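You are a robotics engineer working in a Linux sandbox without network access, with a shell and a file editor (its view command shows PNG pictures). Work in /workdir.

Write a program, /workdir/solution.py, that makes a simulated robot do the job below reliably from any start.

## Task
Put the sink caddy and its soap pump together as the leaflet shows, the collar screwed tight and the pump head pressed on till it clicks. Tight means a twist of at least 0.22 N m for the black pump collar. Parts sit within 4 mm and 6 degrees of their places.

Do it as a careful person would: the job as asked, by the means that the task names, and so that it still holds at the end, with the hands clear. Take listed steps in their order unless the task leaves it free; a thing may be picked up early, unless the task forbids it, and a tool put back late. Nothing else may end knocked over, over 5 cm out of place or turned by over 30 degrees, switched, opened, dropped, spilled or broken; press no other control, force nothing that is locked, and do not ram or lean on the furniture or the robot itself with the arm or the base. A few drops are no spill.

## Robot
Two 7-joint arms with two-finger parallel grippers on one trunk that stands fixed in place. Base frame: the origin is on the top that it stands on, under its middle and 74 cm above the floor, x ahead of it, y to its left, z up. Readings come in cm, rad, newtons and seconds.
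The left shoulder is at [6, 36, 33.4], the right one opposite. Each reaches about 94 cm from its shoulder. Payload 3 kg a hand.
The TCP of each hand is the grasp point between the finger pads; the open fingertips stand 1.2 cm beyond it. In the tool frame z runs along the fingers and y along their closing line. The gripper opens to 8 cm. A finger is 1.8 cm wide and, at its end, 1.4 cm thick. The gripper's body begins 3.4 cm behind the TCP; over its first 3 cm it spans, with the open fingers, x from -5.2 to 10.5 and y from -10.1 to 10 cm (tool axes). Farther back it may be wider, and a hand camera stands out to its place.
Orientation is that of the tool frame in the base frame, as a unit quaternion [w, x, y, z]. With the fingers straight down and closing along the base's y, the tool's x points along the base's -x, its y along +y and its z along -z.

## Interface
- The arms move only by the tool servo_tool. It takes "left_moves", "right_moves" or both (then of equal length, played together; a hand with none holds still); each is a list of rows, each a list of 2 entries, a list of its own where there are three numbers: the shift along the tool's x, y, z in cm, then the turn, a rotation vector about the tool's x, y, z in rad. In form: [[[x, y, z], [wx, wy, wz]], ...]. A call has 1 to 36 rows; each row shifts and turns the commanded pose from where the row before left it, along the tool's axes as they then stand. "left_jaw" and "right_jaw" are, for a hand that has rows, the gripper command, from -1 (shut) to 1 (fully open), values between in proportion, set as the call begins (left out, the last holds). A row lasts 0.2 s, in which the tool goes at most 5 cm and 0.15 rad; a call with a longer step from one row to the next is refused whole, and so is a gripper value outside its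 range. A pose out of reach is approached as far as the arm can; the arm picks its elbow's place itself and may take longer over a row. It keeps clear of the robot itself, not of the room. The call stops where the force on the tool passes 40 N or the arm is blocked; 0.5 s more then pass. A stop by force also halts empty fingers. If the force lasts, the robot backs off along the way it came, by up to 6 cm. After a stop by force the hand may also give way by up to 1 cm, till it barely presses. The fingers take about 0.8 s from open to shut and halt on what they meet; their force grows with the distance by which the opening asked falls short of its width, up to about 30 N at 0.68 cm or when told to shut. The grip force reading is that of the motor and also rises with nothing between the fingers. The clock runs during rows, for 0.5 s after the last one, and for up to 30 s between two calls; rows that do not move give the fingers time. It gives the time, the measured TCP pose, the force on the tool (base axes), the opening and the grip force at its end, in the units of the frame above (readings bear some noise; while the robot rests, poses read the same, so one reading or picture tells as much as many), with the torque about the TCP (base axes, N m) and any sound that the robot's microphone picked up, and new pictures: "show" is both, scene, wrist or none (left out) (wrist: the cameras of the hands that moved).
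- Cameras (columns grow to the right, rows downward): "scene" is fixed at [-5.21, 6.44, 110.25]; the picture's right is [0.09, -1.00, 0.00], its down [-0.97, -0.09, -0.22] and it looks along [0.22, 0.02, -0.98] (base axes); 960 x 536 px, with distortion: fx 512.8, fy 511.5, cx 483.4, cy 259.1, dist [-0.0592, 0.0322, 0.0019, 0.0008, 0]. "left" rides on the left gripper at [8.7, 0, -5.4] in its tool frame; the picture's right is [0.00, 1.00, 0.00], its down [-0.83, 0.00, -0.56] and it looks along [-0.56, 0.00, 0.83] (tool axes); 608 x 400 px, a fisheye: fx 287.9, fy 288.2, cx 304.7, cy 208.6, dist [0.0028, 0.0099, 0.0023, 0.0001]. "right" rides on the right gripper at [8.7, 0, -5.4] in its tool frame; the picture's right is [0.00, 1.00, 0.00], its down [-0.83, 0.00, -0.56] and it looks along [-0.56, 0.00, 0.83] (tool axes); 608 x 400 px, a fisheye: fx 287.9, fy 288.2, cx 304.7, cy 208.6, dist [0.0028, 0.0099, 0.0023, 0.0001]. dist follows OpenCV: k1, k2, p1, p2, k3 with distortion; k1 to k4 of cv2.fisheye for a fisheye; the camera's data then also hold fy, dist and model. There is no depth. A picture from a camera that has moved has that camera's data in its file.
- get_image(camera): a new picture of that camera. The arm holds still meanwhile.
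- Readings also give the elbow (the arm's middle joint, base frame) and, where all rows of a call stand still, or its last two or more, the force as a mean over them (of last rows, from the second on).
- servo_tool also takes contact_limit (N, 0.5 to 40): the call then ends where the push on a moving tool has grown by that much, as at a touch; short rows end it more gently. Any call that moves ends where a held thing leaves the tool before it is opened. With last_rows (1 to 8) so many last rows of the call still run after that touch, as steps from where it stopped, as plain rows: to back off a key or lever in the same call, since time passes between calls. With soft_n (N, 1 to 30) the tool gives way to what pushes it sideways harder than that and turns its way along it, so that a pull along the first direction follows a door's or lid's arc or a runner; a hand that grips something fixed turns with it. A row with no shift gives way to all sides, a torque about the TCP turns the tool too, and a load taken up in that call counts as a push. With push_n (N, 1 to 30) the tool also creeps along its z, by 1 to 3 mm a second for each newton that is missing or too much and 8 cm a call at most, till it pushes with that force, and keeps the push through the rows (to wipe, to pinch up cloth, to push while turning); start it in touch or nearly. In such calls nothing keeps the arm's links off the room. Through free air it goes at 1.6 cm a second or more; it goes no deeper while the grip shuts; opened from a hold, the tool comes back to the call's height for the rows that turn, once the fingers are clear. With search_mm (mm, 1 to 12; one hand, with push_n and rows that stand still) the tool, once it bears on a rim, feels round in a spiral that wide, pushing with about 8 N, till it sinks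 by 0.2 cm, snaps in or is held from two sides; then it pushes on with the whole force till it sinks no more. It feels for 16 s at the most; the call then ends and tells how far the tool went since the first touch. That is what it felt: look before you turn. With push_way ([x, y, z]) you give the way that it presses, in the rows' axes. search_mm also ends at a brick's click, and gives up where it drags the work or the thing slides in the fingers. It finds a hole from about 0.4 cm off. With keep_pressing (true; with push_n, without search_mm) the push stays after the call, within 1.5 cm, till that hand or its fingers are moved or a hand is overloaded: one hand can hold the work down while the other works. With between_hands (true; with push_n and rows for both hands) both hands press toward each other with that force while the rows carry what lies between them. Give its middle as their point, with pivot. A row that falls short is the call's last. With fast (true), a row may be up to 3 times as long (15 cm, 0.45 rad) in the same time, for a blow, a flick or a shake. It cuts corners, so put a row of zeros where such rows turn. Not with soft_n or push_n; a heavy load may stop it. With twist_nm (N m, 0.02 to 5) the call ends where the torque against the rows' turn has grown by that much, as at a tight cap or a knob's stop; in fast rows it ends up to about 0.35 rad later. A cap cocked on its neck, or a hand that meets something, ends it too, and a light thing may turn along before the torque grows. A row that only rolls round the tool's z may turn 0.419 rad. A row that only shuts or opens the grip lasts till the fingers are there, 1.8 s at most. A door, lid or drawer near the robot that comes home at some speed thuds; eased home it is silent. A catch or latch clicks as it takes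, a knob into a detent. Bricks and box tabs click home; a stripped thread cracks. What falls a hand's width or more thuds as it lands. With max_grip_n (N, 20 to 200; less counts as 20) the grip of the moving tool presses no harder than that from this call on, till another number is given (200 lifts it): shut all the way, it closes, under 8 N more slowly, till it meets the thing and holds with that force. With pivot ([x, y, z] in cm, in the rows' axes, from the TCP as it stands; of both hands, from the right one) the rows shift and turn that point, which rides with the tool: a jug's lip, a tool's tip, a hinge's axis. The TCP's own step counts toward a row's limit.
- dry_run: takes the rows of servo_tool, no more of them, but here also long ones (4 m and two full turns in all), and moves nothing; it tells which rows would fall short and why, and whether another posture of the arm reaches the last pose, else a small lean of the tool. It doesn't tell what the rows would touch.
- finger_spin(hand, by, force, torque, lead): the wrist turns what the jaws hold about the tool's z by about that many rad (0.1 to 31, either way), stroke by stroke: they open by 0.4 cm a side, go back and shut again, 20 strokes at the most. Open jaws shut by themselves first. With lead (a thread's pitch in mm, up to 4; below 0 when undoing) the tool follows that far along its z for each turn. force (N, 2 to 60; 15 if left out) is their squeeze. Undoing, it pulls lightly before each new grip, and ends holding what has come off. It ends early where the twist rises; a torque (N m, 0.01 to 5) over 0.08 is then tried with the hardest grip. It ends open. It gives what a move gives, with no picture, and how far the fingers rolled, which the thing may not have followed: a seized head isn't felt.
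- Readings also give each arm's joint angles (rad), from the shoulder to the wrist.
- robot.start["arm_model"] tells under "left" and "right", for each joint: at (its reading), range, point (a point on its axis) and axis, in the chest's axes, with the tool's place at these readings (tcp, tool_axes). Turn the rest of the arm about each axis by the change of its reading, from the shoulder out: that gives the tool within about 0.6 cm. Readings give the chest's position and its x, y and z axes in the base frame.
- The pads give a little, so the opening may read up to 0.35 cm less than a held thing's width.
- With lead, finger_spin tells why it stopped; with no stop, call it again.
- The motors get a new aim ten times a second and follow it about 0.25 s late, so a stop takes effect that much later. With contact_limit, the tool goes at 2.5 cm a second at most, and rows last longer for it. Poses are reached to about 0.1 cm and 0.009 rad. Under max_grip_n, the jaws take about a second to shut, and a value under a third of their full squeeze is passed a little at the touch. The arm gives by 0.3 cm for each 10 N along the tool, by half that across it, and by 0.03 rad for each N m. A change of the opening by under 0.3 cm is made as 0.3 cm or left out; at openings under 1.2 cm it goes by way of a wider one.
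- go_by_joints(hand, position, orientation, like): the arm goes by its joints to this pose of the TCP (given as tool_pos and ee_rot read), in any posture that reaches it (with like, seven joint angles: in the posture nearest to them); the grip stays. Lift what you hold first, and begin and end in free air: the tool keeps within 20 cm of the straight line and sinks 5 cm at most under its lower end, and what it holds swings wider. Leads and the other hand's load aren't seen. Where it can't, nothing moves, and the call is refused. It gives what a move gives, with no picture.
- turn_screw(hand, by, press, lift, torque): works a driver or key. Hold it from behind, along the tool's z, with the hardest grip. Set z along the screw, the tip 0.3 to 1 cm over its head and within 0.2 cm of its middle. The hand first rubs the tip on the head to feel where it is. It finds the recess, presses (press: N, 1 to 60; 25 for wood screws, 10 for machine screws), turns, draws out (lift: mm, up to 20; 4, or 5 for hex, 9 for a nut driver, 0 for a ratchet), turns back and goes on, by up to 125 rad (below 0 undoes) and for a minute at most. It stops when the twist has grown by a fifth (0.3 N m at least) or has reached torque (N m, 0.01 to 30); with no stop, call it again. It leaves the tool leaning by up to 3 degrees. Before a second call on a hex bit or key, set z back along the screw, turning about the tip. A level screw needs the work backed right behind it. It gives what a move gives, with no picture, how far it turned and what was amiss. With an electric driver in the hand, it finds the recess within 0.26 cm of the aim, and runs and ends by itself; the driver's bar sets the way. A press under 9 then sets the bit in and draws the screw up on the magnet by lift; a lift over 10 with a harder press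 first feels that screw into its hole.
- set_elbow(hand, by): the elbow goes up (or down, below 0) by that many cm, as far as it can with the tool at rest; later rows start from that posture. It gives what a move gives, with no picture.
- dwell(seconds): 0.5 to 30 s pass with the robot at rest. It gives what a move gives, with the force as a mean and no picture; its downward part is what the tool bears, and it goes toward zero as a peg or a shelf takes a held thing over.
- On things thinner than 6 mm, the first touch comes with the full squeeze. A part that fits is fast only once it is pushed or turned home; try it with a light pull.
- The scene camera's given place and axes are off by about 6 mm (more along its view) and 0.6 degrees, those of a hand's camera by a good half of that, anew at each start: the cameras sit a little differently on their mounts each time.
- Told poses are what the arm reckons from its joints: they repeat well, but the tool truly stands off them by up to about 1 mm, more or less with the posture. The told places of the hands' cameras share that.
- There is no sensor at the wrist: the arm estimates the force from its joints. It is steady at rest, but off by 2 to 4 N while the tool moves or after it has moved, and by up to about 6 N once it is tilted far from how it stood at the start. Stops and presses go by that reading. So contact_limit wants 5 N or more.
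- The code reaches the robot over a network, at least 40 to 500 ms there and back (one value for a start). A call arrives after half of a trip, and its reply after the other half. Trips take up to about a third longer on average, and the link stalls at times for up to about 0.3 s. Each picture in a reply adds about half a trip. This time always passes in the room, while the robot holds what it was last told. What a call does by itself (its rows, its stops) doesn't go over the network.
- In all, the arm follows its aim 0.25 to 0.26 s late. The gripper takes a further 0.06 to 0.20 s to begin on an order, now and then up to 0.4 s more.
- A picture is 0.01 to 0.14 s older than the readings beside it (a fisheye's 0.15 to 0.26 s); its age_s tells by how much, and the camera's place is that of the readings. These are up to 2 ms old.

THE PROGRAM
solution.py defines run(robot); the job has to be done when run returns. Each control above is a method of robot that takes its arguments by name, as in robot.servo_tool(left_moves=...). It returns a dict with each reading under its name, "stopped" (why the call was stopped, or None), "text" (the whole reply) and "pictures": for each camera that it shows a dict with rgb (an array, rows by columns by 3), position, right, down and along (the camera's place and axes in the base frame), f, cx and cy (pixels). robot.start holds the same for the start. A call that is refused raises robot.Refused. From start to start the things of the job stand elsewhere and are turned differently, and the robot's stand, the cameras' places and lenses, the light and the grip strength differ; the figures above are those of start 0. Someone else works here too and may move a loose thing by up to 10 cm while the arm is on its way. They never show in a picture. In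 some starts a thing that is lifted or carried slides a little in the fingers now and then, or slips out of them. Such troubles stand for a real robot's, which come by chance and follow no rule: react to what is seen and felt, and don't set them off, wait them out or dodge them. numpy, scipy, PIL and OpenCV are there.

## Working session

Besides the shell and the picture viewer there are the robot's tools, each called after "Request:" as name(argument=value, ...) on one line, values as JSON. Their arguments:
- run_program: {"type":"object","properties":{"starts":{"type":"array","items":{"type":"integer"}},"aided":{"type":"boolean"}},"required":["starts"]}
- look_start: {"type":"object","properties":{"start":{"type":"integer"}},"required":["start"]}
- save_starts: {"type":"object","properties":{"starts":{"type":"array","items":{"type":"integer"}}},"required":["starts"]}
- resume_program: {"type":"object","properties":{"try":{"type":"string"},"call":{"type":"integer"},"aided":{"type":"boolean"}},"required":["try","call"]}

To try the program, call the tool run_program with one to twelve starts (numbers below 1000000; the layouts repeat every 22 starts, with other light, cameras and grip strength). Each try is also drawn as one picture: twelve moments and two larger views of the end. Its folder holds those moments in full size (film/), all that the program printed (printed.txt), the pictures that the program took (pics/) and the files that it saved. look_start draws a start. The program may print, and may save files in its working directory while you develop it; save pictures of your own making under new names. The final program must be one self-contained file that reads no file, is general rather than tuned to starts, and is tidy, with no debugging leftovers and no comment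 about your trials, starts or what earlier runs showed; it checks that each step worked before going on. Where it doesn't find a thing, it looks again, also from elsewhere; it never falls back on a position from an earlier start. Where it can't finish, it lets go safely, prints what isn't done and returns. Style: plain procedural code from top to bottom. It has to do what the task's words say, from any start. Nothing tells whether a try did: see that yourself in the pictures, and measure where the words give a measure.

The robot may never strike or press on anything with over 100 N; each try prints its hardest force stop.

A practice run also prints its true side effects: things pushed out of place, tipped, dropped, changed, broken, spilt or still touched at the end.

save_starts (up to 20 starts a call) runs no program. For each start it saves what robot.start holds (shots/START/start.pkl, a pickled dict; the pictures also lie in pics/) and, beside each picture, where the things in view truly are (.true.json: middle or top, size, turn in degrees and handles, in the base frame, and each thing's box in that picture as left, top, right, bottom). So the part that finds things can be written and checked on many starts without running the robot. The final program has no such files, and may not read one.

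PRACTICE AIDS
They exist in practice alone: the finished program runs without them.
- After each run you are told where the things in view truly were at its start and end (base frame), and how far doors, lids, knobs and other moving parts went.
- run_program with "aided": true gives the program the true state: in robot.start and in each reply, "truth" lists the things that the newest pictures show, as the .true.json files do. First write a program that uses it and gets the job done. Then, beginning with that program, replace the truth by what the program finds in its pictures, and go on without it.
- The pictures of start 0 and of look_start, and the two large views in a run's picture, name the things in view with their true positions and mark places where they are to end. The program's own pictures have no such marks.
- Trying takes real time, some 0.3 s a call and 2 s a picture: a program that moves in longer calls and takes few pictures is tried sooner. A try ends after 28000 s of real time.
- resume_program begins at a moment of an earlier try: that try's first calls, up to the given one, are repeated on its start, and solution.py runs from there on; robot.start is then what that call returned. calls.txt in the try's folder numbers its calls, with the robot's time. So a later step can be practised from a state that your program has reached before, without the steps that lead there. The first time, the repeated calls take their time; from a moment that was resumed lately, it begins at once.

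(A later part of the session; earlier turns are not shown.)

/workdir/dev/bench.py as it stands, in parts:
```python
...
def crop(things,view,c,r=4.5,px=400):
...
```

Request:
run_program(starts=[1054,1055,1056,1057,1058,1069])

```text
start 1054: the program ran to its end; ended at 1249 s after 585 calls; force stops 0; side effects: none; picture: runs/033_start1054/film.png
truly, at the start (base frame, cm): square soap bottle middle [47.5, 43.3, 6.6], turned -77.0 degrees; white pump barrel middle [45.5, 31.8, 6.7], turned -88.0 degrees; steel valve ball middle [36.7, 39.0, 1.5], turned 106.0 degrees; pump spring middle [38.8, 28.3, 1.9], turned -21.0 degrees; pump plunger middle [50.0, 28.3, 3.0], turned 168.0 degrees; square rail post middle [43.0, -14.0, 7.5], turned 9.0 degrees; square rail post middle [43.9, -20.4, 7.5], turned 9.0 degrees; steel cloth rail middle [34.2, -29.8, 2.7], turned -81.0 degrees; slatted drip grid middle [24.5, -16.8, 1.5], turned 9.0 degrees; scouring stone middle [19.1, -25.7, 1.8], turned 142.0 degrees; orange brush cup middle [31.2, -23.8, 2.9], turned 126.0 degrees; wooden palm brush middle [43.3, -8.8, 4.5], turned 163.0 degrees; black pump collar middle [32.1, 33.9, 2.2], turned 163.0 degrees; steel pump head middle [30.5, 49.2, 2.0], turned -145.0 degrees; blue pump board middle [36.7, 38.6, 2.5], turned -88.0 degrees; caddy leaflet middle [63.5, 6.7, 13.3], turned -92.0 degrees
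truly, at the end (base frame, cm): square soap bottle middle [32.7, 20.6, 6.4], turned -89.0 degrees; pump plunger middle [32.6, 20.5, 14.4], turned 0.0 degrees; square rail post middle [37.8, -0.7, 6.9], turned 90.0 degrees; square rail post middle [37.8, 15.3, 6.9], turned 90.0 degrees; steel cloth rail middle [37.8, 7.0, 11.9], turned 0.0 degrees; slatted drip grid middle [32.3, 11.7, 2.5], turned -90.0 degrees; scouring stone middle [32.2, 11.6, 4.5], turned 90.0 degrees; orange brush cup middle [32.2, 2.0, 3.1], turned -58.0 degrees; wooden palm brush middle [32.1, 2.0, 5.2], turned -3.0 degrees; black pump collar middle [32.7, 20.6, 12.4], turned 124.0 degrees; steel pump head middle [30.7, 20.5, 16.5], turned -90.0 degrees; blue pump board middle [36.7, 38.6, 2.5], turned -88.0 degrees; blue caddy board middle [34.4, -21.5, 1.4], turned -82.0 degrees
bottle: the left hand did not arrive (stopped in row 6 (left hand): the held thing left the tool; the commanded pose is now the measured one)
grid: the right arm was stopped (stopped (right hand): the held thing left the tool; the commanded pose is now the measured one)
The caddy and its pump are put together.

start 1055: the program ran to its end; ended at 1187 s after 567 calls; force stops 0; side effects: none; picture: runs/033_start1055/film.png
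truly, at the start (base frame, cm): square soap bottle middle [35.2, 53.5, 6.3], turned 48.0 degrees; white pump barrel middle [45.3, 32.6, 6.7], turned -90.0 degrees; steel valve ball middle [45.1, 37.8, 1.5], turned -65.0 degrees; pump spring middle [37.4, 44.0, 1.9], turned 34.0 degrees; pump plunger middle [39.3, 27.3, 2.2], turned 5.0 degrees; square rail post middle [46.3, -12.0, 7.5], turned 0.0 degrees; square rail post middle [46.3, -18.4, 7.5], turned 0.0 degrees; steel cloth rail middle [35.3, -26.3, 2.7], turned -90.0 degrees; slatted drip grid middle [24.5, -10.1, 1.5], turned 137.0 degrees; scouring stone middle [27.6, -20.2, 2.1], turned 0.0 degrees; orange brush cup middle [34.6, -7.9, 2.9], turned 77.0 degrees; wooden palm brush middle [57.0, -26.2, 2.3], turned 100.0 degrees; black pump collar middle [25.6, 34.3, 2.2], turned -29.0 degrees; steel pump head middle [14.7, 50.1, 1.2], turned -65.0 degrees; caddy leaflet middle [62.8, 14.4, 13.3], turned -92.0 degrees; blue pump board middle [36.8, 39.8, 2.5], turned -90.0 degrees
truly, at the end (base frame, cm): square soap bottle middle [32.6, 20.6, 6.4], turned 91.0 degrees; pump plunger middle [32.5, 20.6, 14.4], turned -175.0 degrees; square rail post middle [37.8, -0.7, 6.9], turned 90.0 degrees; square rail post middle [37.8, 15.3, 6.9], turned 90.0 degrees; steel cloth rail middle [37.8, 7.0, 11.9], turned 0.0 degrees; slatted drip grid middle [32.3, 11.7, 2.5], turned -90.0 degrees; scouring stone middle [32.0, 11.6, 4.5], turned -89.0 degrees; orange brush cup middle [32.1, 2.1, 3.1], turned -13.0 degrees; wooden palm brush middle [32.0, 2.1, 5.2], turned 108.0 degrees; black pump collar middle [32.6, 20.6, 12.4], turned -9.0 degrees; steel pump head middle [30.6, 20.5, 16.5], turned -90.0 degrees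; blue pump board middle [36.8, 39.8, 2.5], turned -90.0 degrees; caddy leaflet middle [62.8, 14.4, 13.3], turned -92.0 degrees; blue caddy board middle [36.8, -18.2, 1.4], turned -90.0 degrees
stone: the stone is not where it was
The caddy and its pump are put together.

start 1056: the program ran to its end; ended at 1656 s after 636 calls; force stops 0; side effects: none; picture: runs/033_start1056/film.png
truly, at the start (base frame, cm): square soap bottle middle [35.6, 48.0, 6.3], turned 75.0 degrees; white pump barrel middle [46.7, 26.8, 6.7], turned -89.0 degrees; steel valve ball middle [49.2, 31.7, 1.5], turned 37.0 degrees; pump spring middle [26.1, 23.2, 1.9], turned -16.0 degrees; pump plunger middle [35.7, 35.2, 3.0], turned -1.0 degrees; square rail post middle [46.9, -18.1, 7.5], turned -2.0 degrees; square rail post middle [46.7, -24.5, 7.5], turned -2.0 degrees; steel cloth rail middle [35.5, -32.0, 2.7], turned -92.0 degrees; slatted drip grid middle [23.1, -17.6, 1.4], turned 96.0 degrees; scouring stone middle [9.2, -21.1, 1.3], turned -164.0 degrees; orange brush cup middle [40.2, -16.2, 2.9], turned -18.0 degrees; wooden palm brush middle [38.2, -25.3, 4.5], turned -92.0 degrees; black pump collar middle [22.9, 36.8, 1.9], turned -4.0 degrees; steel pump head middle [17.1, 43.4, 1.2], turned 161.0 degrees; caddy leaflet middle [63.8, 5.5, 13.3], turned -89.0 degrees; blue pump board middle [38.1, 33.9, 2.5], turned -89.0 degrees
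truly, at the end (base frame, cm): square soap bottle middle [32.6, 15.6, 6.4], turned 91.0 degrees; pump plunger middle [32.5, 15.6, 14.4], turned -108.0 degrees; square rail post middle [37.8, -5.7, 6.9], turned 90.0 degrees; square rail post middle [37.8, 10.3, 6.9], turned 90.0 degrees; steel cloth rail middle [37.9, 2.1, 11.9], turned 0.0 degrees; slatted drip grid middle [32.3, 6.7, 2.5], turned 90.0 degrees; scouring stone middle [32.0, 6.6, 4.5], turned 89.0 degrees; orange brush cup middle [32.2, -2.9, 3.1], turned -150.0 degrees; wooden palm brush middle [32.1, -3.0, 5.2], turned 58.0 degrees; black pump collar middle [32.6, 15.6, 12.4], turned 5.0 degrees; steel pump head middle [30.6, 15.6, 16.5], turned -90.0 degrees; blue pump board middle [38.1, 33.9, 2.5], turned -89.0 degrees; blue caddy board middle [37.2, -24.0, 1.4], turned -92.0 degrees
grid: the grid cannot be set in as it is held
The caddy and its pump are put together.

start 1057: the program ran to its end; ended at 1176 s after 560 calls; force stops 0; side effects: none; picture: runs/033_start1057/film.png
truly, at the start (base frame, cm): square soap bottle middle [47.8, 49.0, 6.6], turned 140.0 degrees; white pump barrel middle [45.3, 32.6, 6.7], turned -90.0 degrees; steel valve ball middle [38.7, 28.4, 1.5], turned -1.0 degrees; pump spring middle [32.1, 40.7, 1.9], turned 77.0 degrees; pump plunger middle [49.5, 37.3, 3.0], turned -179.0 degrees; square rail post middle [46.1, -11.9, 7.5], turned 1.0 degrees; square rail post middle [46.1, -18.3, 7.5], turned 1.0 degrees; steel cloth rail middle [35.2, -26.2, 2.7], turned -89.0 degrees; slatted drip grid middle [22.4, -12.3, 1.4], turned -18.0 degrees; scouring stone middle [11.7, -14.5, 1.3], turned 47.0 degrees; orange brush cup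 middle [39.4, -10.7, 2.9], turned 155.0 degrees; wooden palm brush middle [37.6, -19.4, 4.5], turned -89.0 degrees; black pump collar middle [17.3, 53.8, 1.4], turned -15.0 degrees; steel pump head middle [18.4, 33.3, 1.2], turned 79.0 degrees; caddy leaflet middle [64.6, 13.7, 13.3], turned -89.0 degrees; blue pump board middle [36.8, 39.8, 2.5], turned -90.0 degrees
truly, at the end (base frame, cm): square soap bottle middle [32.6, 20.6, 6.4], turned 91.0 degrees; pump plunger middle [32.5, 20.6, 14.4], turned 49.0 degrees; square rail post middle [37.8, -0.7, 6.9], turned 90.0 degrees; square rail post middle [37.8, 15.3, 6.9], turned 90.0 degrees; steel cloth rail middle [37.7, 7.0, 11.9], turned 0.0 degrees; slatted drip grid middle [32.2, 11.7, 2.5], turned -90.0 degrees; scouring stone middle [32.1, 11.5, 4.5], turned -90.0 degrees; orange brush cup middle [32.2, 2.0, 3.1], turned 15.0 degrees; wooden palm brush middle [32.1, 1.9, 5.2], turned 55.0 degrees; black pump collar middle [32.6, 20.6, 12.4], turned -7.0 degrees; steel pump head middle [30.6, 20.7, 16.4], turned -92.0 degrees; blue pump board middle [36.8, 39.8, 2.5], turned -90.0 degrees; blue caddy board middle [36.6, -18.2, 1.4], turned -89.0 degrees; caddy leaflet middle [64.6, 13.7, 13.3], turned -89.0 degrees
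bottle: the bottle is not where it was
The caddy and its pump are put together.

start 1058: the program ran to its end; ended at 2000 s after 787 calls; force stops 0; side effects: none; picture: runs/033_start1058/film.png
truly, at the start (base frame, cm): square soap bottle middle [44.1, 38.6, 6.6], turned 79.0 degrees; white pump barrel middle [45.3, 32.6, 6.7], turned -90.0 degrees; steel valve ball middle [25.3, 30.1, 1.5], turned 161.0 degrees; pump spring middle [44.5, 44.7, 1.9], turned -150.0 degrees; pump plunger middle [41.3, 47.0, 3.0], turned -122.0 degrees; square rail post middle [46.3, -12.0, 7.5], turned 0.0 degrees; square rail post middle [46.3, -18.4, 7.5], turned 0.0 degrees; steel cloth rail middle [35.3, -26.3, 2.7], turned -90.0 degrees; slatted drip grid middle [28.3, -34.2, 1.1], turned -125.0 degrees; scouring stone middle [16.9, -13.5, 1.3], turned -28.0 degrees; orange brush cup middle [34.2, -10.5, 2.9], turned -90.0 degrees; wooden palm brush middle [41.3, -14.3, 4.5], turned 108.0 degrees; black pump collar middle [29.9, 43.5, 2.2], turned 148.0 degrees; steel pump head middle [17.3, 53.6, 1.2], turned -43.0 degrees; caddy leaflet middle [64.2, 16.0, 13.3], turned -91.0 degrees; blue pump board middle [36.8, 39.8, 2.5], turned -90.0 degrees
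truly, at the end (base frame, cm): square soap bottle middle [32.6, 20.6, 6.4], turned 1.0 degrees; pump plunger middle [32.5, 20.6, 14.4], turned 51.0 degrees; square rail post middle [37.8, -0.7, 6.9], turned 90.0 degrees; square rail post middle [37.8, 15.3, 6.9], turned 90.0 degrees; steel cloth rail middle [37.7, 7.1, 11.9], turned 0.0 degrees; slatted drip grid middle [32.2, 11.7, 2.5], turned 90.0 degrees; scouring stone middle [32.7, 11.7, 4.5], turned -90.0 degrees; orange brush cup middle [32.3, 2.0, 3.1], turned 178.0 degrees; wooden palm brush middle [41.3, -14.3, 4.5], turned 108.0 degrees; black pump collar middle [32.6, 20.6, 12.4], turned 128.0 degrees; steel pump head middle [30.6, 20.5, 16.5], turned -89.0 degrees; blue pump board middle [36.8, 39.8, 2.5], turned -90.0 degrees; caddy leaflet middle [64.2, 16.0, 13.3], turned -91.0 degrees; blue caddy board middle [36.8, -18.2, 1.4], turned -90.0 degrees
head: the head is not where it was
stone: the stone is not to be found
stone: the stone is not to be found
Giving up, as the stone does not get into its place. Not done: stone, brush.

start 1069: the program ran to its end; ended at 1673 s after 690 calls; force stops 0; side effects: none; picture: runs/033_start1069/film.png
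truly, at the start (base frame, cm): square soap bottle middle [41.5, 28.7, 6.6], turned 52.0 degrees; white pump barrel middle [45.3, 17.6, 6.7], turned -90.0 degrees; steel valve ball middle [49.3, 27.1, 1.5], turned 38.0 degrees; pump spring middle [26.6, 14.1, 1.9], turned 113.0 degrees; pump plunger middle [54.0, 23.1, 0.6], turned -90.0 degrees; square rail post middle [46.3, -27.0, 7.5], turned 0.0 degrees; square rail post middle [46.3, -33.4, 7.5], turned 0.0 degrees; steel cloth rail middle [35.3, -41.3, 2.7], turned -90.0 degrees; slatted drip grid middle [29.9, -49.2, 1.1], turned 145.0 degrees; scouring stone middle [25.6, -35.6, 2.1], turned -98.0 degrees; orange brush cup middle [45.6, -20.2, 2.6], turned 72.0 degrees; wooden palm brush middle [40.4, -31.5, 4.5], turned 55.0 degrees; black pump collar middle [26.3, 37.6, 1.9], turned -173.0 degrees; steel pump head middle [18.5, 24.0, 1.2], turned 133.0 degrees; caddy leaflet middle [61.9, -4.2, 13.3], turned -90.0 degrees; blue pump board middle [36.8, 24.8, 2.5], turned -90.0 degrees
truly, at the end (base frame, cm): square soap bottle middle [32.6, 5.6, 6.4], turned 1.0 degrees; pump plunger middle [32.5, 5.6, 14.4], turned -74.0 degrees; square rail post middle [37.8, -15.7, 6.9], turned 90.0 degrees; square rail post middle [37.8, 0.3, 6.9], turned 90.0 degrees; steel cloth rail middle [37.8, -8.0, 11.9], turned 0.0 degrees; slatted drip grid middle [32.3, -3.3, 2.5], turned 90.0 degrees; scouring stone middle [32.1, -3.6, 4.5], turned 90.0 degrees; orange brush cup middle [32.3, -12.9, 3.1], turned -43.0 degrees; wooden palm brush middle [32.3, -12.9, 5.2], turned 86.0 degrees; black pump collar middle [32.6, 5.6, 12.4], turned -178.0 degrees; steel pump head middle [30.6, 5.6, 16.5], turned -90.0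 degrees; blue caddy board middle [36.8, -33.2, 1.4], turned -90.0 degrees; blue pump board middle [36.8, 24.8, 2.5], turned -90.0 degrees
plunger: the left hand did not arrive (stopped in row 5 (left hand): the held thing left the tool; the commanded pose is now the measured one)
plunger: the left hand did not arrive (stopped in row 5 (left hand): the held thing left the tool; the commanded pose is now the measured one)
head: the left arm was stopped (stopped (left hand): the arm was blocked (arm near the other arm); the commanded pose is now the measured one)
grid: no free way for the right arm
grid: no free way for the right arm
The caddy and its pump are put together.
```

```bash
cd /workdir; cat runs/033_start1058/printed.txt; tail -60 runs/033_start1058/calls.txt | cut -c1-200; ls runs/033_start1058/pics | tail -30; grep -n "stone" solution.py
```

```text
head: the head is not where it was
stone: the stone is not to be found
stone: the stone is not to be found
Giving up, as the stone does not get into its place. Not done: stone, brush.
724 1813.0 s servo_tool
725 1816.7 s go_by_joints
726 1819.9 s go_by_joints
727 1820.0 s get_image
728 1822.7 s go_by_joints
729 1822.8 s get_image
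730 1825.5 s go_by_joints
731 1825.6 s get_image
732 1828.4 s go_by_joints
733 1828.5 s get_image
734 1831.9 s go_by_joints
735 1832.0 s get_image
736 1840.6 s go_by_joints
737 1842.3 s go_by_joints
738 1842.4 s get_image
739 1849.0 s go_by_joints
740 1849.2 s get_image
741 1858.2 s go_by_joints
742 1858.3 s get_image
743 1861.5 s go_by_joints
744 1863.9 s go_by_joints
745 1864.0 s get_image
746 1866.7 s go_by_joints
747 1866.8 s get_image
748 1869.4 s go_by_joints
749 1869.5 s get_image
750 1871.9 s go_by_joints
751 1872.0 s get_image
752 1875.1 s go_by_joints
753 1875.2 s get_image
754 1883.0 s go_by_joints
755 1883.1 s get_image
756 1890.5 s go_by_joints
757 1890.6 s get_image
758 1895.3 s go_by_joints
759 1895.5 s get_image
760 1898.9 s go_by_joints
761 1912.0 s go_by_joints
762 1914.0 s go_by_joints
763 1915.4 s go_by_joints
764 1915.5 s get_image
765 1922.6 s go_by_joints
766 1925.9 s go_by_joints
767 1926.0 s get_image
768 1941.8 s go_by_joints
769 1943.7 s go_by_joints
770 1945.0 s go_by_joints
771 1945.1 s get_image
772 1952.9 s go_by_joints
773 1955.1 s go_by_joints
774 1955.2 s get_image
775 1976.0 s go_by_joints
776 1977.2 s go_by_joints
777 1977.3 s get_image
778 1991.0 s go_by_joints
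779 1993.2 s go_by_joints
780 1993.3 s get_image
781 1995.8 s servo_tool
782 1996.7 s servo_tool
783 2000.1 s go_by_joints
805_left.json
805_left.png
808_right.json
808_right.png
810_right.json
810_right.png
812_right.json
812_right.png
814_right.json
814_right.png
816_right.json
816_right.png
818_right.json
818_right.png
820_right.json
820_right.png
822_right.json
822_right.png
828_left.json
828_left.png
831_left.json
831_left.png
835_left.json
835_left.png
838_left.json
838_left.png
841_left.json
841_left.png
844_left.json
844_left.png
165:COLOURS = ('pale', 'blue', 'green', 'orange', 'wood', 'gold', 'red', 'black', 'steel', 'glint', 'stone')
225:    if name == 'stone':
226:        return joined(pebble(d.ew, d.el, d.eh, d.er, 'stone', step))
372:            'stone': lambda: grey * ramp(blur(np.abs(light - blur(light, 2)), 2), 0.02, 0.07),
591:    'stone': ('stone', 2.0, [(0, 0, 2), (90, 0, 2)])}
1430:    'stone': (2, [(90, 3.8, (0, y, 1.6)) for y in (0, 1.6, -1.6)])}
1444:    'stone': [(0, 6.2, (x, 0, 1.6)) for x in (0, 0.9, -0.9)] + [(90, 3.8, (0, 0, 1.3))]}
1453:    tips = {'ball': np.arange(-45, 46, 15) * DEG, 'spring': (0, np.pi), 'stone': (0, np.pi)}.get(thing.kind, (0,))
1648:CADDY = ('post 1', 'post 2', 'rail', 'grid', 'cup', 'stone', 'brush')
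1650:CLEAREST_FIRST = ('barrel', 'post 1', 'post 2', 'rail', 'cup', 'grid', 'brush', 'stone', 'collar', 'spring', 'plunger', 'bottle', 'head', 'ball')
2042:    hand, laid = thing.hand, thing.kind in ('grid', 'stone')
2140:    'stone': ('base', (D['gx'], D['gy'], 3.2), 0, 0.5, 0.2),
2142:EXPOSED = ('stone', 'rail', 'head')
2164:    The rail leaves no room for an upright hand, so grid and stone are laid in aslant; the grid lands on the rims of its
2170:    if name in ('grid', 'stone'):
2190:    return [Record(depth=depth - height, height=height, targets=targets, slack=0.25 if name in ('grid', 'stone', 'brush') else 0.12, passed=None)]
2213:    if thing.name == 'stone':
2300:    """Push the rail, the grid or the stone the last of the way to its place; False if it needs no push, or none can be given."""
2330:    for again in range(4 if thing.name in ('rail', 'grid', 'stone') else 0):
```

View /workdir/runs/033_start1058/film.png

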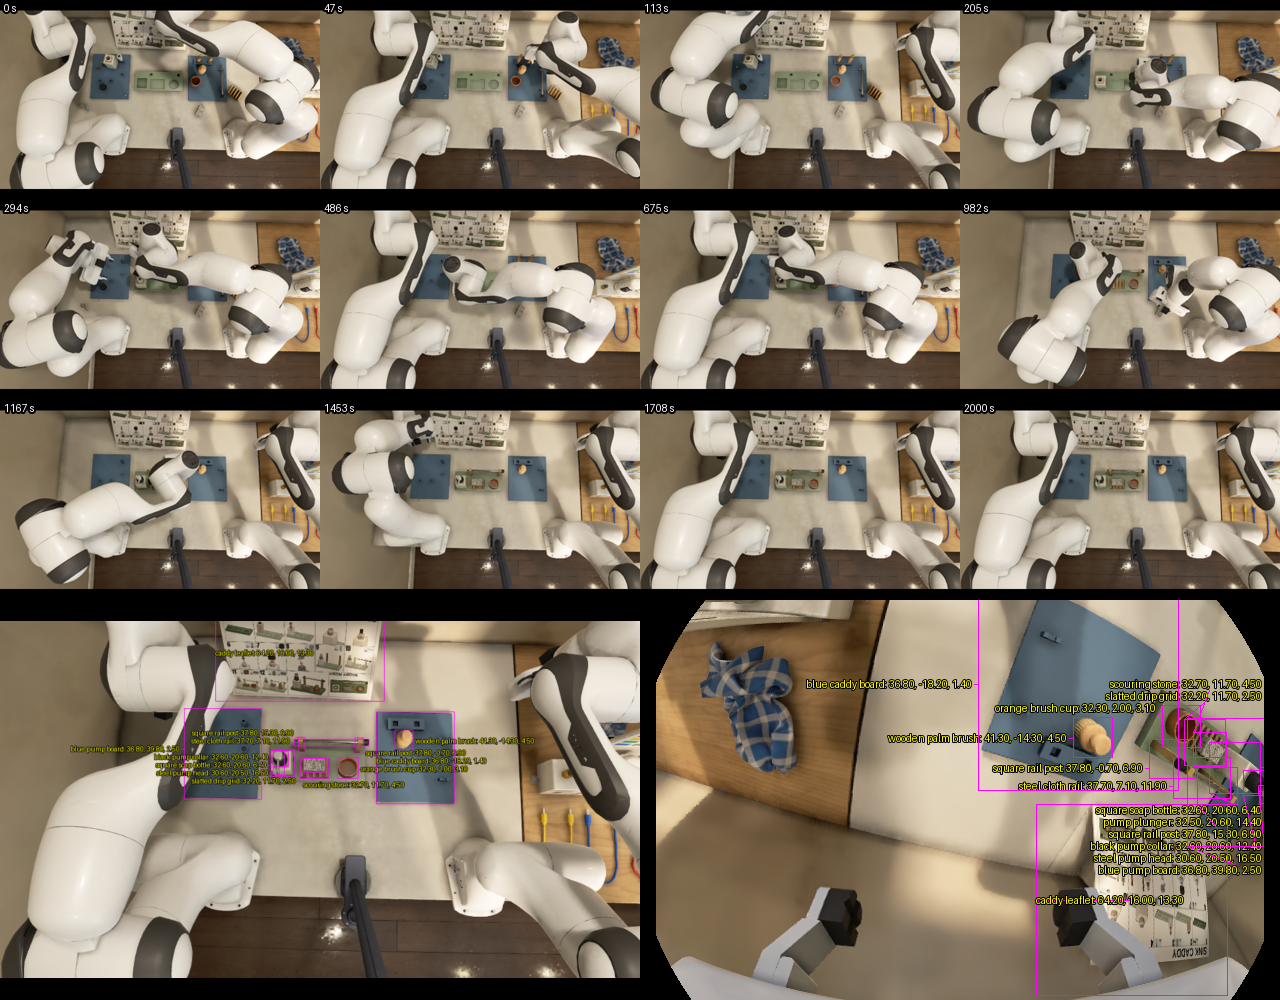

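```bash
cd /workdir; python - <<'E'
from PIL import Image
S=[1054,1055,1056,1057,1069]
W=Image.new('RGB',(1500,1000))
for i,s in enumerate(S):
    im=Image.open(f'runs/033_start{s}/film.png').convert('RGB')
    import glob
    fs=sorted(glob.glob(f'runs/033_start{s}/film/*'))
    print(s,fs[-3:])
    c=im.crop((170,650,470,860)).resize((500,350),Image.LANCZOS)
    try:
        f=Image.open([x for x in fs if x.endswith('png') or x.endswith('jpg')][-1]).convert('RGB'); print(f.size)
        w,h=f.size
        c=f.crop((int(w*.27),int(h*.15),int(w*.75),int(h*.75))).resize((500,350),Image.LANCZOS)
    except Exception as e: print(e)
    W.paste(c,((i%3)*500,(i//3)*350))
W.crop((0,0,1500,700)).save('/tmp/ends033.png')
E
sed -n 2205,2375p solution.py; sed -n 2660,2735p solution.py
```

```text
1054 ['runs/033_start1054/film/09_930s.png', 'runs/033_start1054/film/10_1095s.png', 'runs/033_start1054/film/11_1249s.png']
(640, 400)
1055 ['runs/033_start1055/film/09_901s.png', 'runs/033_start1055/film/10_1053s.png', 'runs/033_start1055/film/11_1187s.png']
(640, 400)
1056 ['runs/033_start1056/film/09_1183s.png', 'runs/033_start1056/film/10_1457s.png', 'runs/033_start1056/film/11_1656s.png']
(640, 400)
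1057 ['runs/033_start1057/film/09_881s.png', 'runs/033_start1057/film/10_1029s.png', 'runs/033_start1057/film/11_1176s.png']
(640, 400)
1069 ['runs/033_start1069/film/09_1185s.png', 'runs/033_start1069/film/10_1483s.png', 'runs/033_start1069/film/11_1673s.png']
(640, 400)
    return views


def likely_poses(thing, views):
    """Where the thing may have come to rest after it was let go; first of all, at its place."""
    place, (ahead, left) = matched(thing, place_of(thing.name)), world.things['base'].pose[:3, :2].T
    if thing.name == 'grid':
        return [place] + [settle(thing, shift(Z - ahead * back - left * 0.3) @ place) for back in (0, 0.4, 0.8, 1.2, 1.6)]
    if thing.name == 'stone':
        return [place, best_shift(variant(thing, pose=place), views, 1.4) @ place]
    shifts = {'collar': [Z * 0.45, Z * 0.9], 'head': [Z * 0.8], 'rail': [-left * far for far in (0.4, 0.8, 1.3)]}
    return [place] + [shift(offset) @ place for offset in shifts.get(thing.name, [])]


def end_support(thing, views, way, beyond):
    """How well the views bear out the part of the thing that lies beyond this mark along the way."""
    part = thing.shape.edges[:, 0] @ way > beyond
    return edge_support(variant(thing, shape=variant(thing.shape, edges=thing.shape.edges[part], sharp=thing.shape.sharp[part])), views)[0]


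def find_spout(head, views):
    """The head's round body tells nothing of its turn, so its spout is looked for on all sides."""
    angles = np.arange(-90, 91, 2) * DEG
    scores = [end_support(variant(head, pose=head.pose @ turn(Z * angle)), views, -X, 1.6) for angle in angles]
    head.pose = head.pose @ turn(Z * angles[np.argmax(scores * (1 - 0.2 * np.abs(angles)))])
    adjust([head], views, [loosen_thing(head, [0.05, 0.05, 0.05, 0.02, 0.02, 0.03])], (2, 1.5))


def fit_at_place(thing):
    """Look at the thing with both hands' cameras and fit it at its place, or as it was let go; returns its misfit.

    Only its knob tells how far the rail is in, and only its top tells the barrel from the bottle's neck."""
    name = thing.name
    top = moved(place_of(name), thing.shape.middle * [1, 1, 1.8])
    views = views_of(top, [name, *seat_of(name).on], 3 if name == 'head' else 6)
    follow_base(views)
    prepare(thing, views)
    (before, nudged), fits, lean = snapshot(thing, views), [], min(0.05, 0.15 / thing.shape.radius)
    for pose in likely_poses(thing, views) + [before]:
        restore(thing, views, pose, nudged)
        adjust([thing], views, [loosen_thing(thing, [0.2, 0.2, 0.2, lean, lean, 0.06])] + nudges(views, STEADY), (5, 3, 2, 1.5))
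        support = end_support(thing, views, Z, D['rl'] - 0.1) if name == 'rail' else belief(thing, views)
        fits.append((support * (0.92 if fits else 1), snapshot(thing, views)))
    restore(thing, views, *max(fits, key=lambda entry: entry[0])[1])
    if name == 'head':
        find_spout(thing, views)
    thing.belief = min(belief(thing, views), end_support(thing, views, Z, D['fz1'] + 0.2) - 0.08 if name == 'barrel' else 1)
    return misfit(thing) if thing.belief > 0.25 else (np.full(3, np.inf), np.inf)


def on_ring(view, image, feet, radius, height):
    """The picture's values on a level ring above each of these points."""
    return sample(image, project(view, feet[..., None, :] + RING * radius + Z * height))


def look_into_bore(view):
    """Which things show in the barrel, whose mouth is a dark disc in a pale rim, and to which side a spring hangs over that rim.

    Seen from straight above, the ball lights up the barrel's dark floor, and the spring gilds its wall."""
    light, gold = np.float32(view.image).mean(axis=2), colour_map(view, 'gold')
    feet = world.things['barrel'].pose[:3, 3] + square(0.7, 0.04)
    foot = feet[np.argmax((on_ring(view, light, feet, 0.92, D['yz']) - on_ring(view, light, feet, 0.62, D['yz'])).mean(axis=1))]
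    middle, floor, wall = (on_ring(view, light, foot, radius, height) for radius, height in ((0.15, 7.7), (0.35, 7.7), (0.73, 10)))
    coil, rim = (on_ring(view, gold, foot, radius, height) for radius, height in ((0.63, 10.4), (0.98, D['yz'])))
    shows = {'ball': np.percentile([middle, floor], 25) > 0.5 * np.median(wall), 'spring': coil.mean() > 0.45}
    return shows, rim @ RING / len(RING)


def right_spring(mouth, overhang):
    """Pinch a spring that has jammed aslant in the barrel's mouth upright, so that it drops in."""
    yaws = np.arctan2(overhang[1], overhang[0]) + np.array([90, 270, 65, 115, 245, 295]) * DEG
    hand = come_down(plan_touch(np.array([[shift(mouth + Z * 1.45) @ fingers_down(yaw)] for yaw in yaws]), 4.2, 'barrel', np.arange(6) // 2))
    for gap in (1.4, 4.2):
        set_jaws(hand, gap)
    glide(hand, [shift(Z * BACK_OFF) @ tool_now(hand)])


def in_bore(thing):
    """Whether the ball or the spring is deep in the barrel; if no camera can look into it, no fall may have been heard."""
    mouth, looked = moved(world.things['barrel'].pose, Z * D['yz']), False
    thing.pose, thing.belief = place_of(thing.name), 0.0
    for hand in sorted(HANDS, key=lambda hand: np.linalg.norm(tool_now(hand)[:3, 3] - mouth)):
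        for view in glance(hand, mouth, lambda rays: 300 * angle_between(rays, -Z) ** 2, distances=(13, 15), ignore=PUMP, content=0):
            if angle_between(mouth - camera_pose(view)[:3, 3], -Z) < 0.12:
                looked, (shows, overhang) = True, look_into_bore(view)
                if thing.name == 'spring' and np.linalg.norm(overhang) > 0.08:
                    right_spring(mouth, overhang)
                    raise Trouble("the spring had jammed in the barrel's mouth")
                if shows[thing.name]:
                    return True
        park(hand)
    return not looked and 'thud' not in world.heard


def push_home(thing, offset, angle, first):
    """Push the rail, the grid or the stone the last of the way to its place; False if it needs no push, or none can be given."""
    place, (ahead, left, _) = matched(thing, place_of(thing.name)), world.things['base'].pose[:3, :3].T
    if np.abs(offset[:2]).max() > 2.5 or abs(offset[2]) > 1 or angle > 0.3:
        return False
    if thing.name == 'rail':
        way = left * -np.sign(offset[1])
        return not -0.2 < offset[1] < 0.27 and push(thing, shift(way * 0.2) @ place, way, 1.1 + abs(offset[1]), place[2, 3] - 0.7)
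    if thing.name == 'grid':
        if not (first or offset[0] < -0.2 or offset[2] > 0.15 or angle > 2.5 * DEG) or offset[1] > 0.6:
            return False
        pushed = push(thing, shift(left * offset[1] + ahead * 0.3) @ place, ahead, max(-offset[0], 1.5) + 0.8, BASE_TOP + 0.35)
        return push(thing, shift(left * 0.35) @ place, left, max(-offset[1], 0.3) + 0.95, BASE_TOP + 0.35) or pushed
    twist = turn_of(place @ inverse(thing.pose))[2]
    if abs(twist) > 4.8 * DEG and np.linalg.norm(offset[:2]) < 0.35:
        end = 2.3 * np.sign(twist)
        return push(thing, turn_about(middle_of(thing) + left * end, Z * twist * 0.6) @ thing.pose, ahead, 1.4, place[2, 3] + 0.6, off=-end)
    for axis in np.argsort(-np.abs(offset[:2])) if np.linalg.norm(offset[:2]) > 0.27 else []:
        way, far = (ahead, left)[axis] * -np.sign(offset[axis]), abs(offset[axis]) - 0.08 * (axis == 0)
        if far > 0.1 and push(thing, shift(way * far) @ thing.pose, way, far + 0.8, *place[2, 3] + np.array([0.6, 1.3, 1.9])):
            return True
    return False


def in_place(thing):
    """Whether the thing is seen to sit in its place; the collar need not be screwed down yet, nor the head pressed on."""
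    if thing.hand or np.linalg.norm(misfit(thing)[0][:2]) > 3:
        return False
    if thing.name in ('ball', 'spring'):
        return in_bore(thing)
    offset, angle = fit_at_place(thing)
    for again in range(4 if thing.name in ('rail', 'grid', 'stone') else 0):
        if not push_home(thing, offset, angle, not again):
            break
        offset, angle = fit_at_place(thing)
    if thing.name == 'rail':
        return np.linalg.norm(offset) < 1.5
    if thing.name == 'collar':
        return np.linalg.norm(offset[:2]) < 0.4 and -0.3 < offset[2] < 1.9 and angle < 10 * DEG
    if thing.name == 'head':
        return np.linalg.norm(moved(inverse(place_of('head')), thing.pose[:3, 3])[:2]) < 0.45 and -0.4 < offset[2] < 1.1
    sunk, straight = (0.2, 3.5 * DEG) if thing.name == 'grid' else (0.35, 6 * DEG)
    return np.linalg.norm(offset[:2]) < 0.45 and abs(offset[2]) < sunk and angle < straight


# ---------------------------------------------------------------- the steps

PATIENCE = 850  # seconds that may be spent on one thing


def tighten_collar(collar):
    """Screw the collar down till the twist rises; one that binds before it is down is undone a little first."""
    for attempt in range(4):
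        place = place_of('collar')
        lowest = place[2, 3] + 2.65
        spot = [*collar.pose[:2, 3] * 0.5 + place[:2, 3] * 0.5, max(collar.pose[2, 3] + 2.3, lowest)]
        hand = come_down(plan_touch(np.array([[shift(spot) @ fingers_down(yaw * DEG)] for yaw in range(0, 360, 30)]), 5.5, 'collar'))
        park(OTHER[hand])
        tight = False
        for by in [-3.0] * (attempt > 0 and collar.pose[2, 3] > place[2, 3] + 0.35) + [6.3] * 6:
            take_in(world.robot.finger_spin(hand=hand, by=by, force=20, torque=0.3, lead=3.0 * np.sign(by)))
            world.aims[hand] = tool_now(hand)
            tight = by > 0 and 'rose to the torque' in world.reply['text']
            if tight:
                break
            if tool_now(hand)[2, 3] < lowest:
                servo(hand, [shift(Z * (lowest - tool_now(hand)[2, 3])) @ tool_now(hand)])
        set_jaws(hand, 6)
        glide(hand, [shift(Z * BACK_OFF) @ tool_now(hand)])
        offset, angle = fit_at_place(collar)
        if tight and abs(offset[2]) < 0.3 and angle < 6 * DEG:
            return
        if np.linalg.norm(offset) > 2:
            break
    raise Trouble('the collar does not go tight')


        return False
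    if name == 'collar':
        tighten_collar(thing)
    if name == 'head':
        finish_head(thing)
    return True


def install(name):
    """Take the thing a step further; True once it is secure."""
    if secure(name):
        return True
    advance(world.things[name])
    return False


def persist(work, name, tries):
    """Repeat the work on the thing till it is done, and go on after every trouble; False if it never is."""
    troubles, deadline = 0, world.reply['t'] + PATIENCE
    for _ in range(tries):
        if world.reply['t'] > deadline:
            break
        try:
            for thing in [thing for hand in HANDS for thing in held_by(hand) if work is not install or thing.name != name]:
                put_down(thing)
            if troubles >= 3 and not world.things[name].hand:
                troubles = 0
                check_stock(name)
            if work(name):
                return True
        except (Trouble, ValueError, LookupError, world.robot.Refused) as trouble:
            print(f'{name}: {trouble}')
            troubles += 1
            recover()
    return False


def build():
    for name in ORDER[1:]:
        persist(free_up, name, 5)
    for name in ORDER:
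        if not persist(install, name, 16):
            raise Trouble(f'the {name} does not get into its place')
        if name in PUMP[1:-1]:
            world.things[name].pose = matched(world.things[name], place_of(name))
        world.built.append(name)
    for name in EXPOSED:
        if not (persist(secure, name, 3) or persist(install, name, 16)):
            world.built.remove(name)
            raise Trouble(f'the {name} has not stayed in its place')


def clear_hands():
    """Set down whatever is still held, and take both hands away from the work."""
    for hand in sorted(HANDS, key=lambda hand: (bool(held_by(hand)), tool_now(hand)[2, 3])):
        for _ in range(4):
            try:
                for thing in held_by(hand):
                    put_down(thing)
                park(hand)
            except Trouble:
                recover()


def run(robot):
    wake(robot)
    try:
        take_stock()
        build()
        print('The caddy and its pump are put together.')
    except Trouble as trouble:
        print(f"Giving up, as {trouble}. Not done: {', '.join(name for name in ORDER if name not in world.built)}.")
    clear_hands()
```

View /tmp/ends033.png

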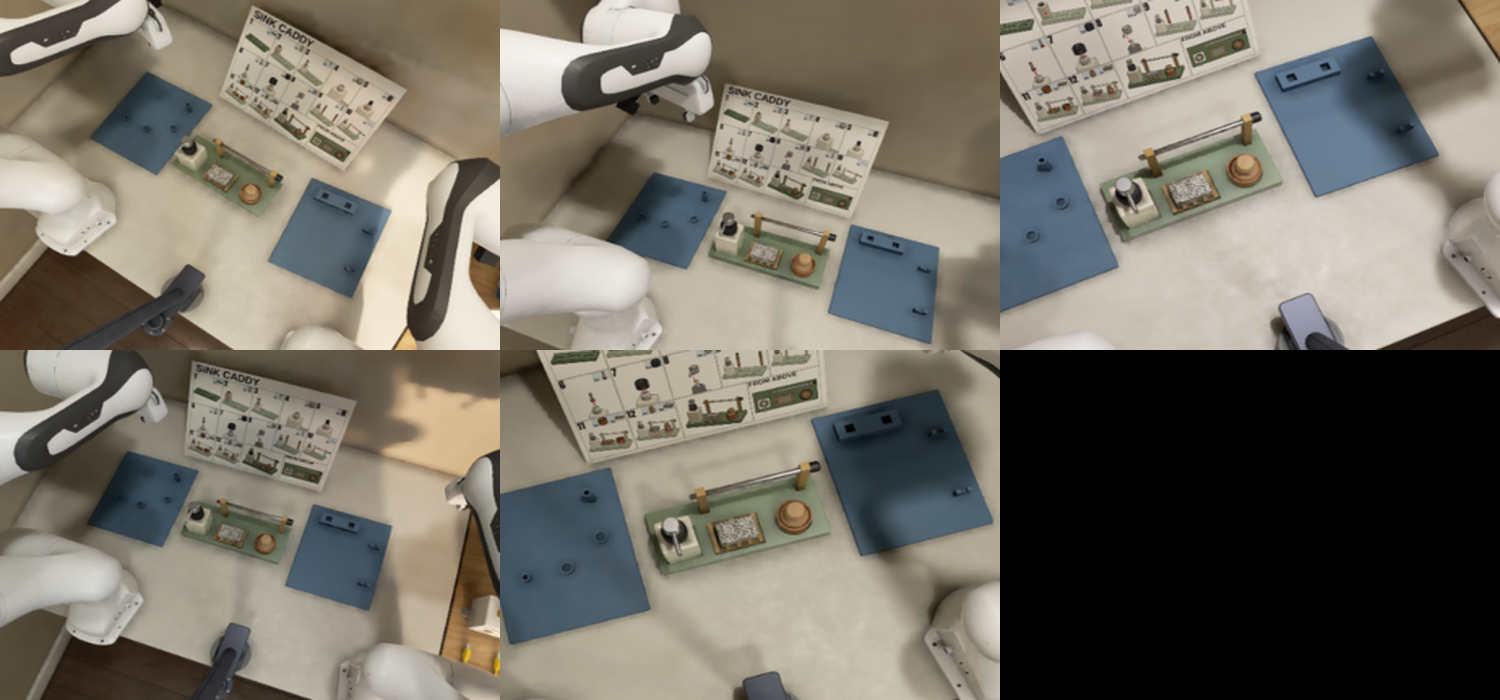

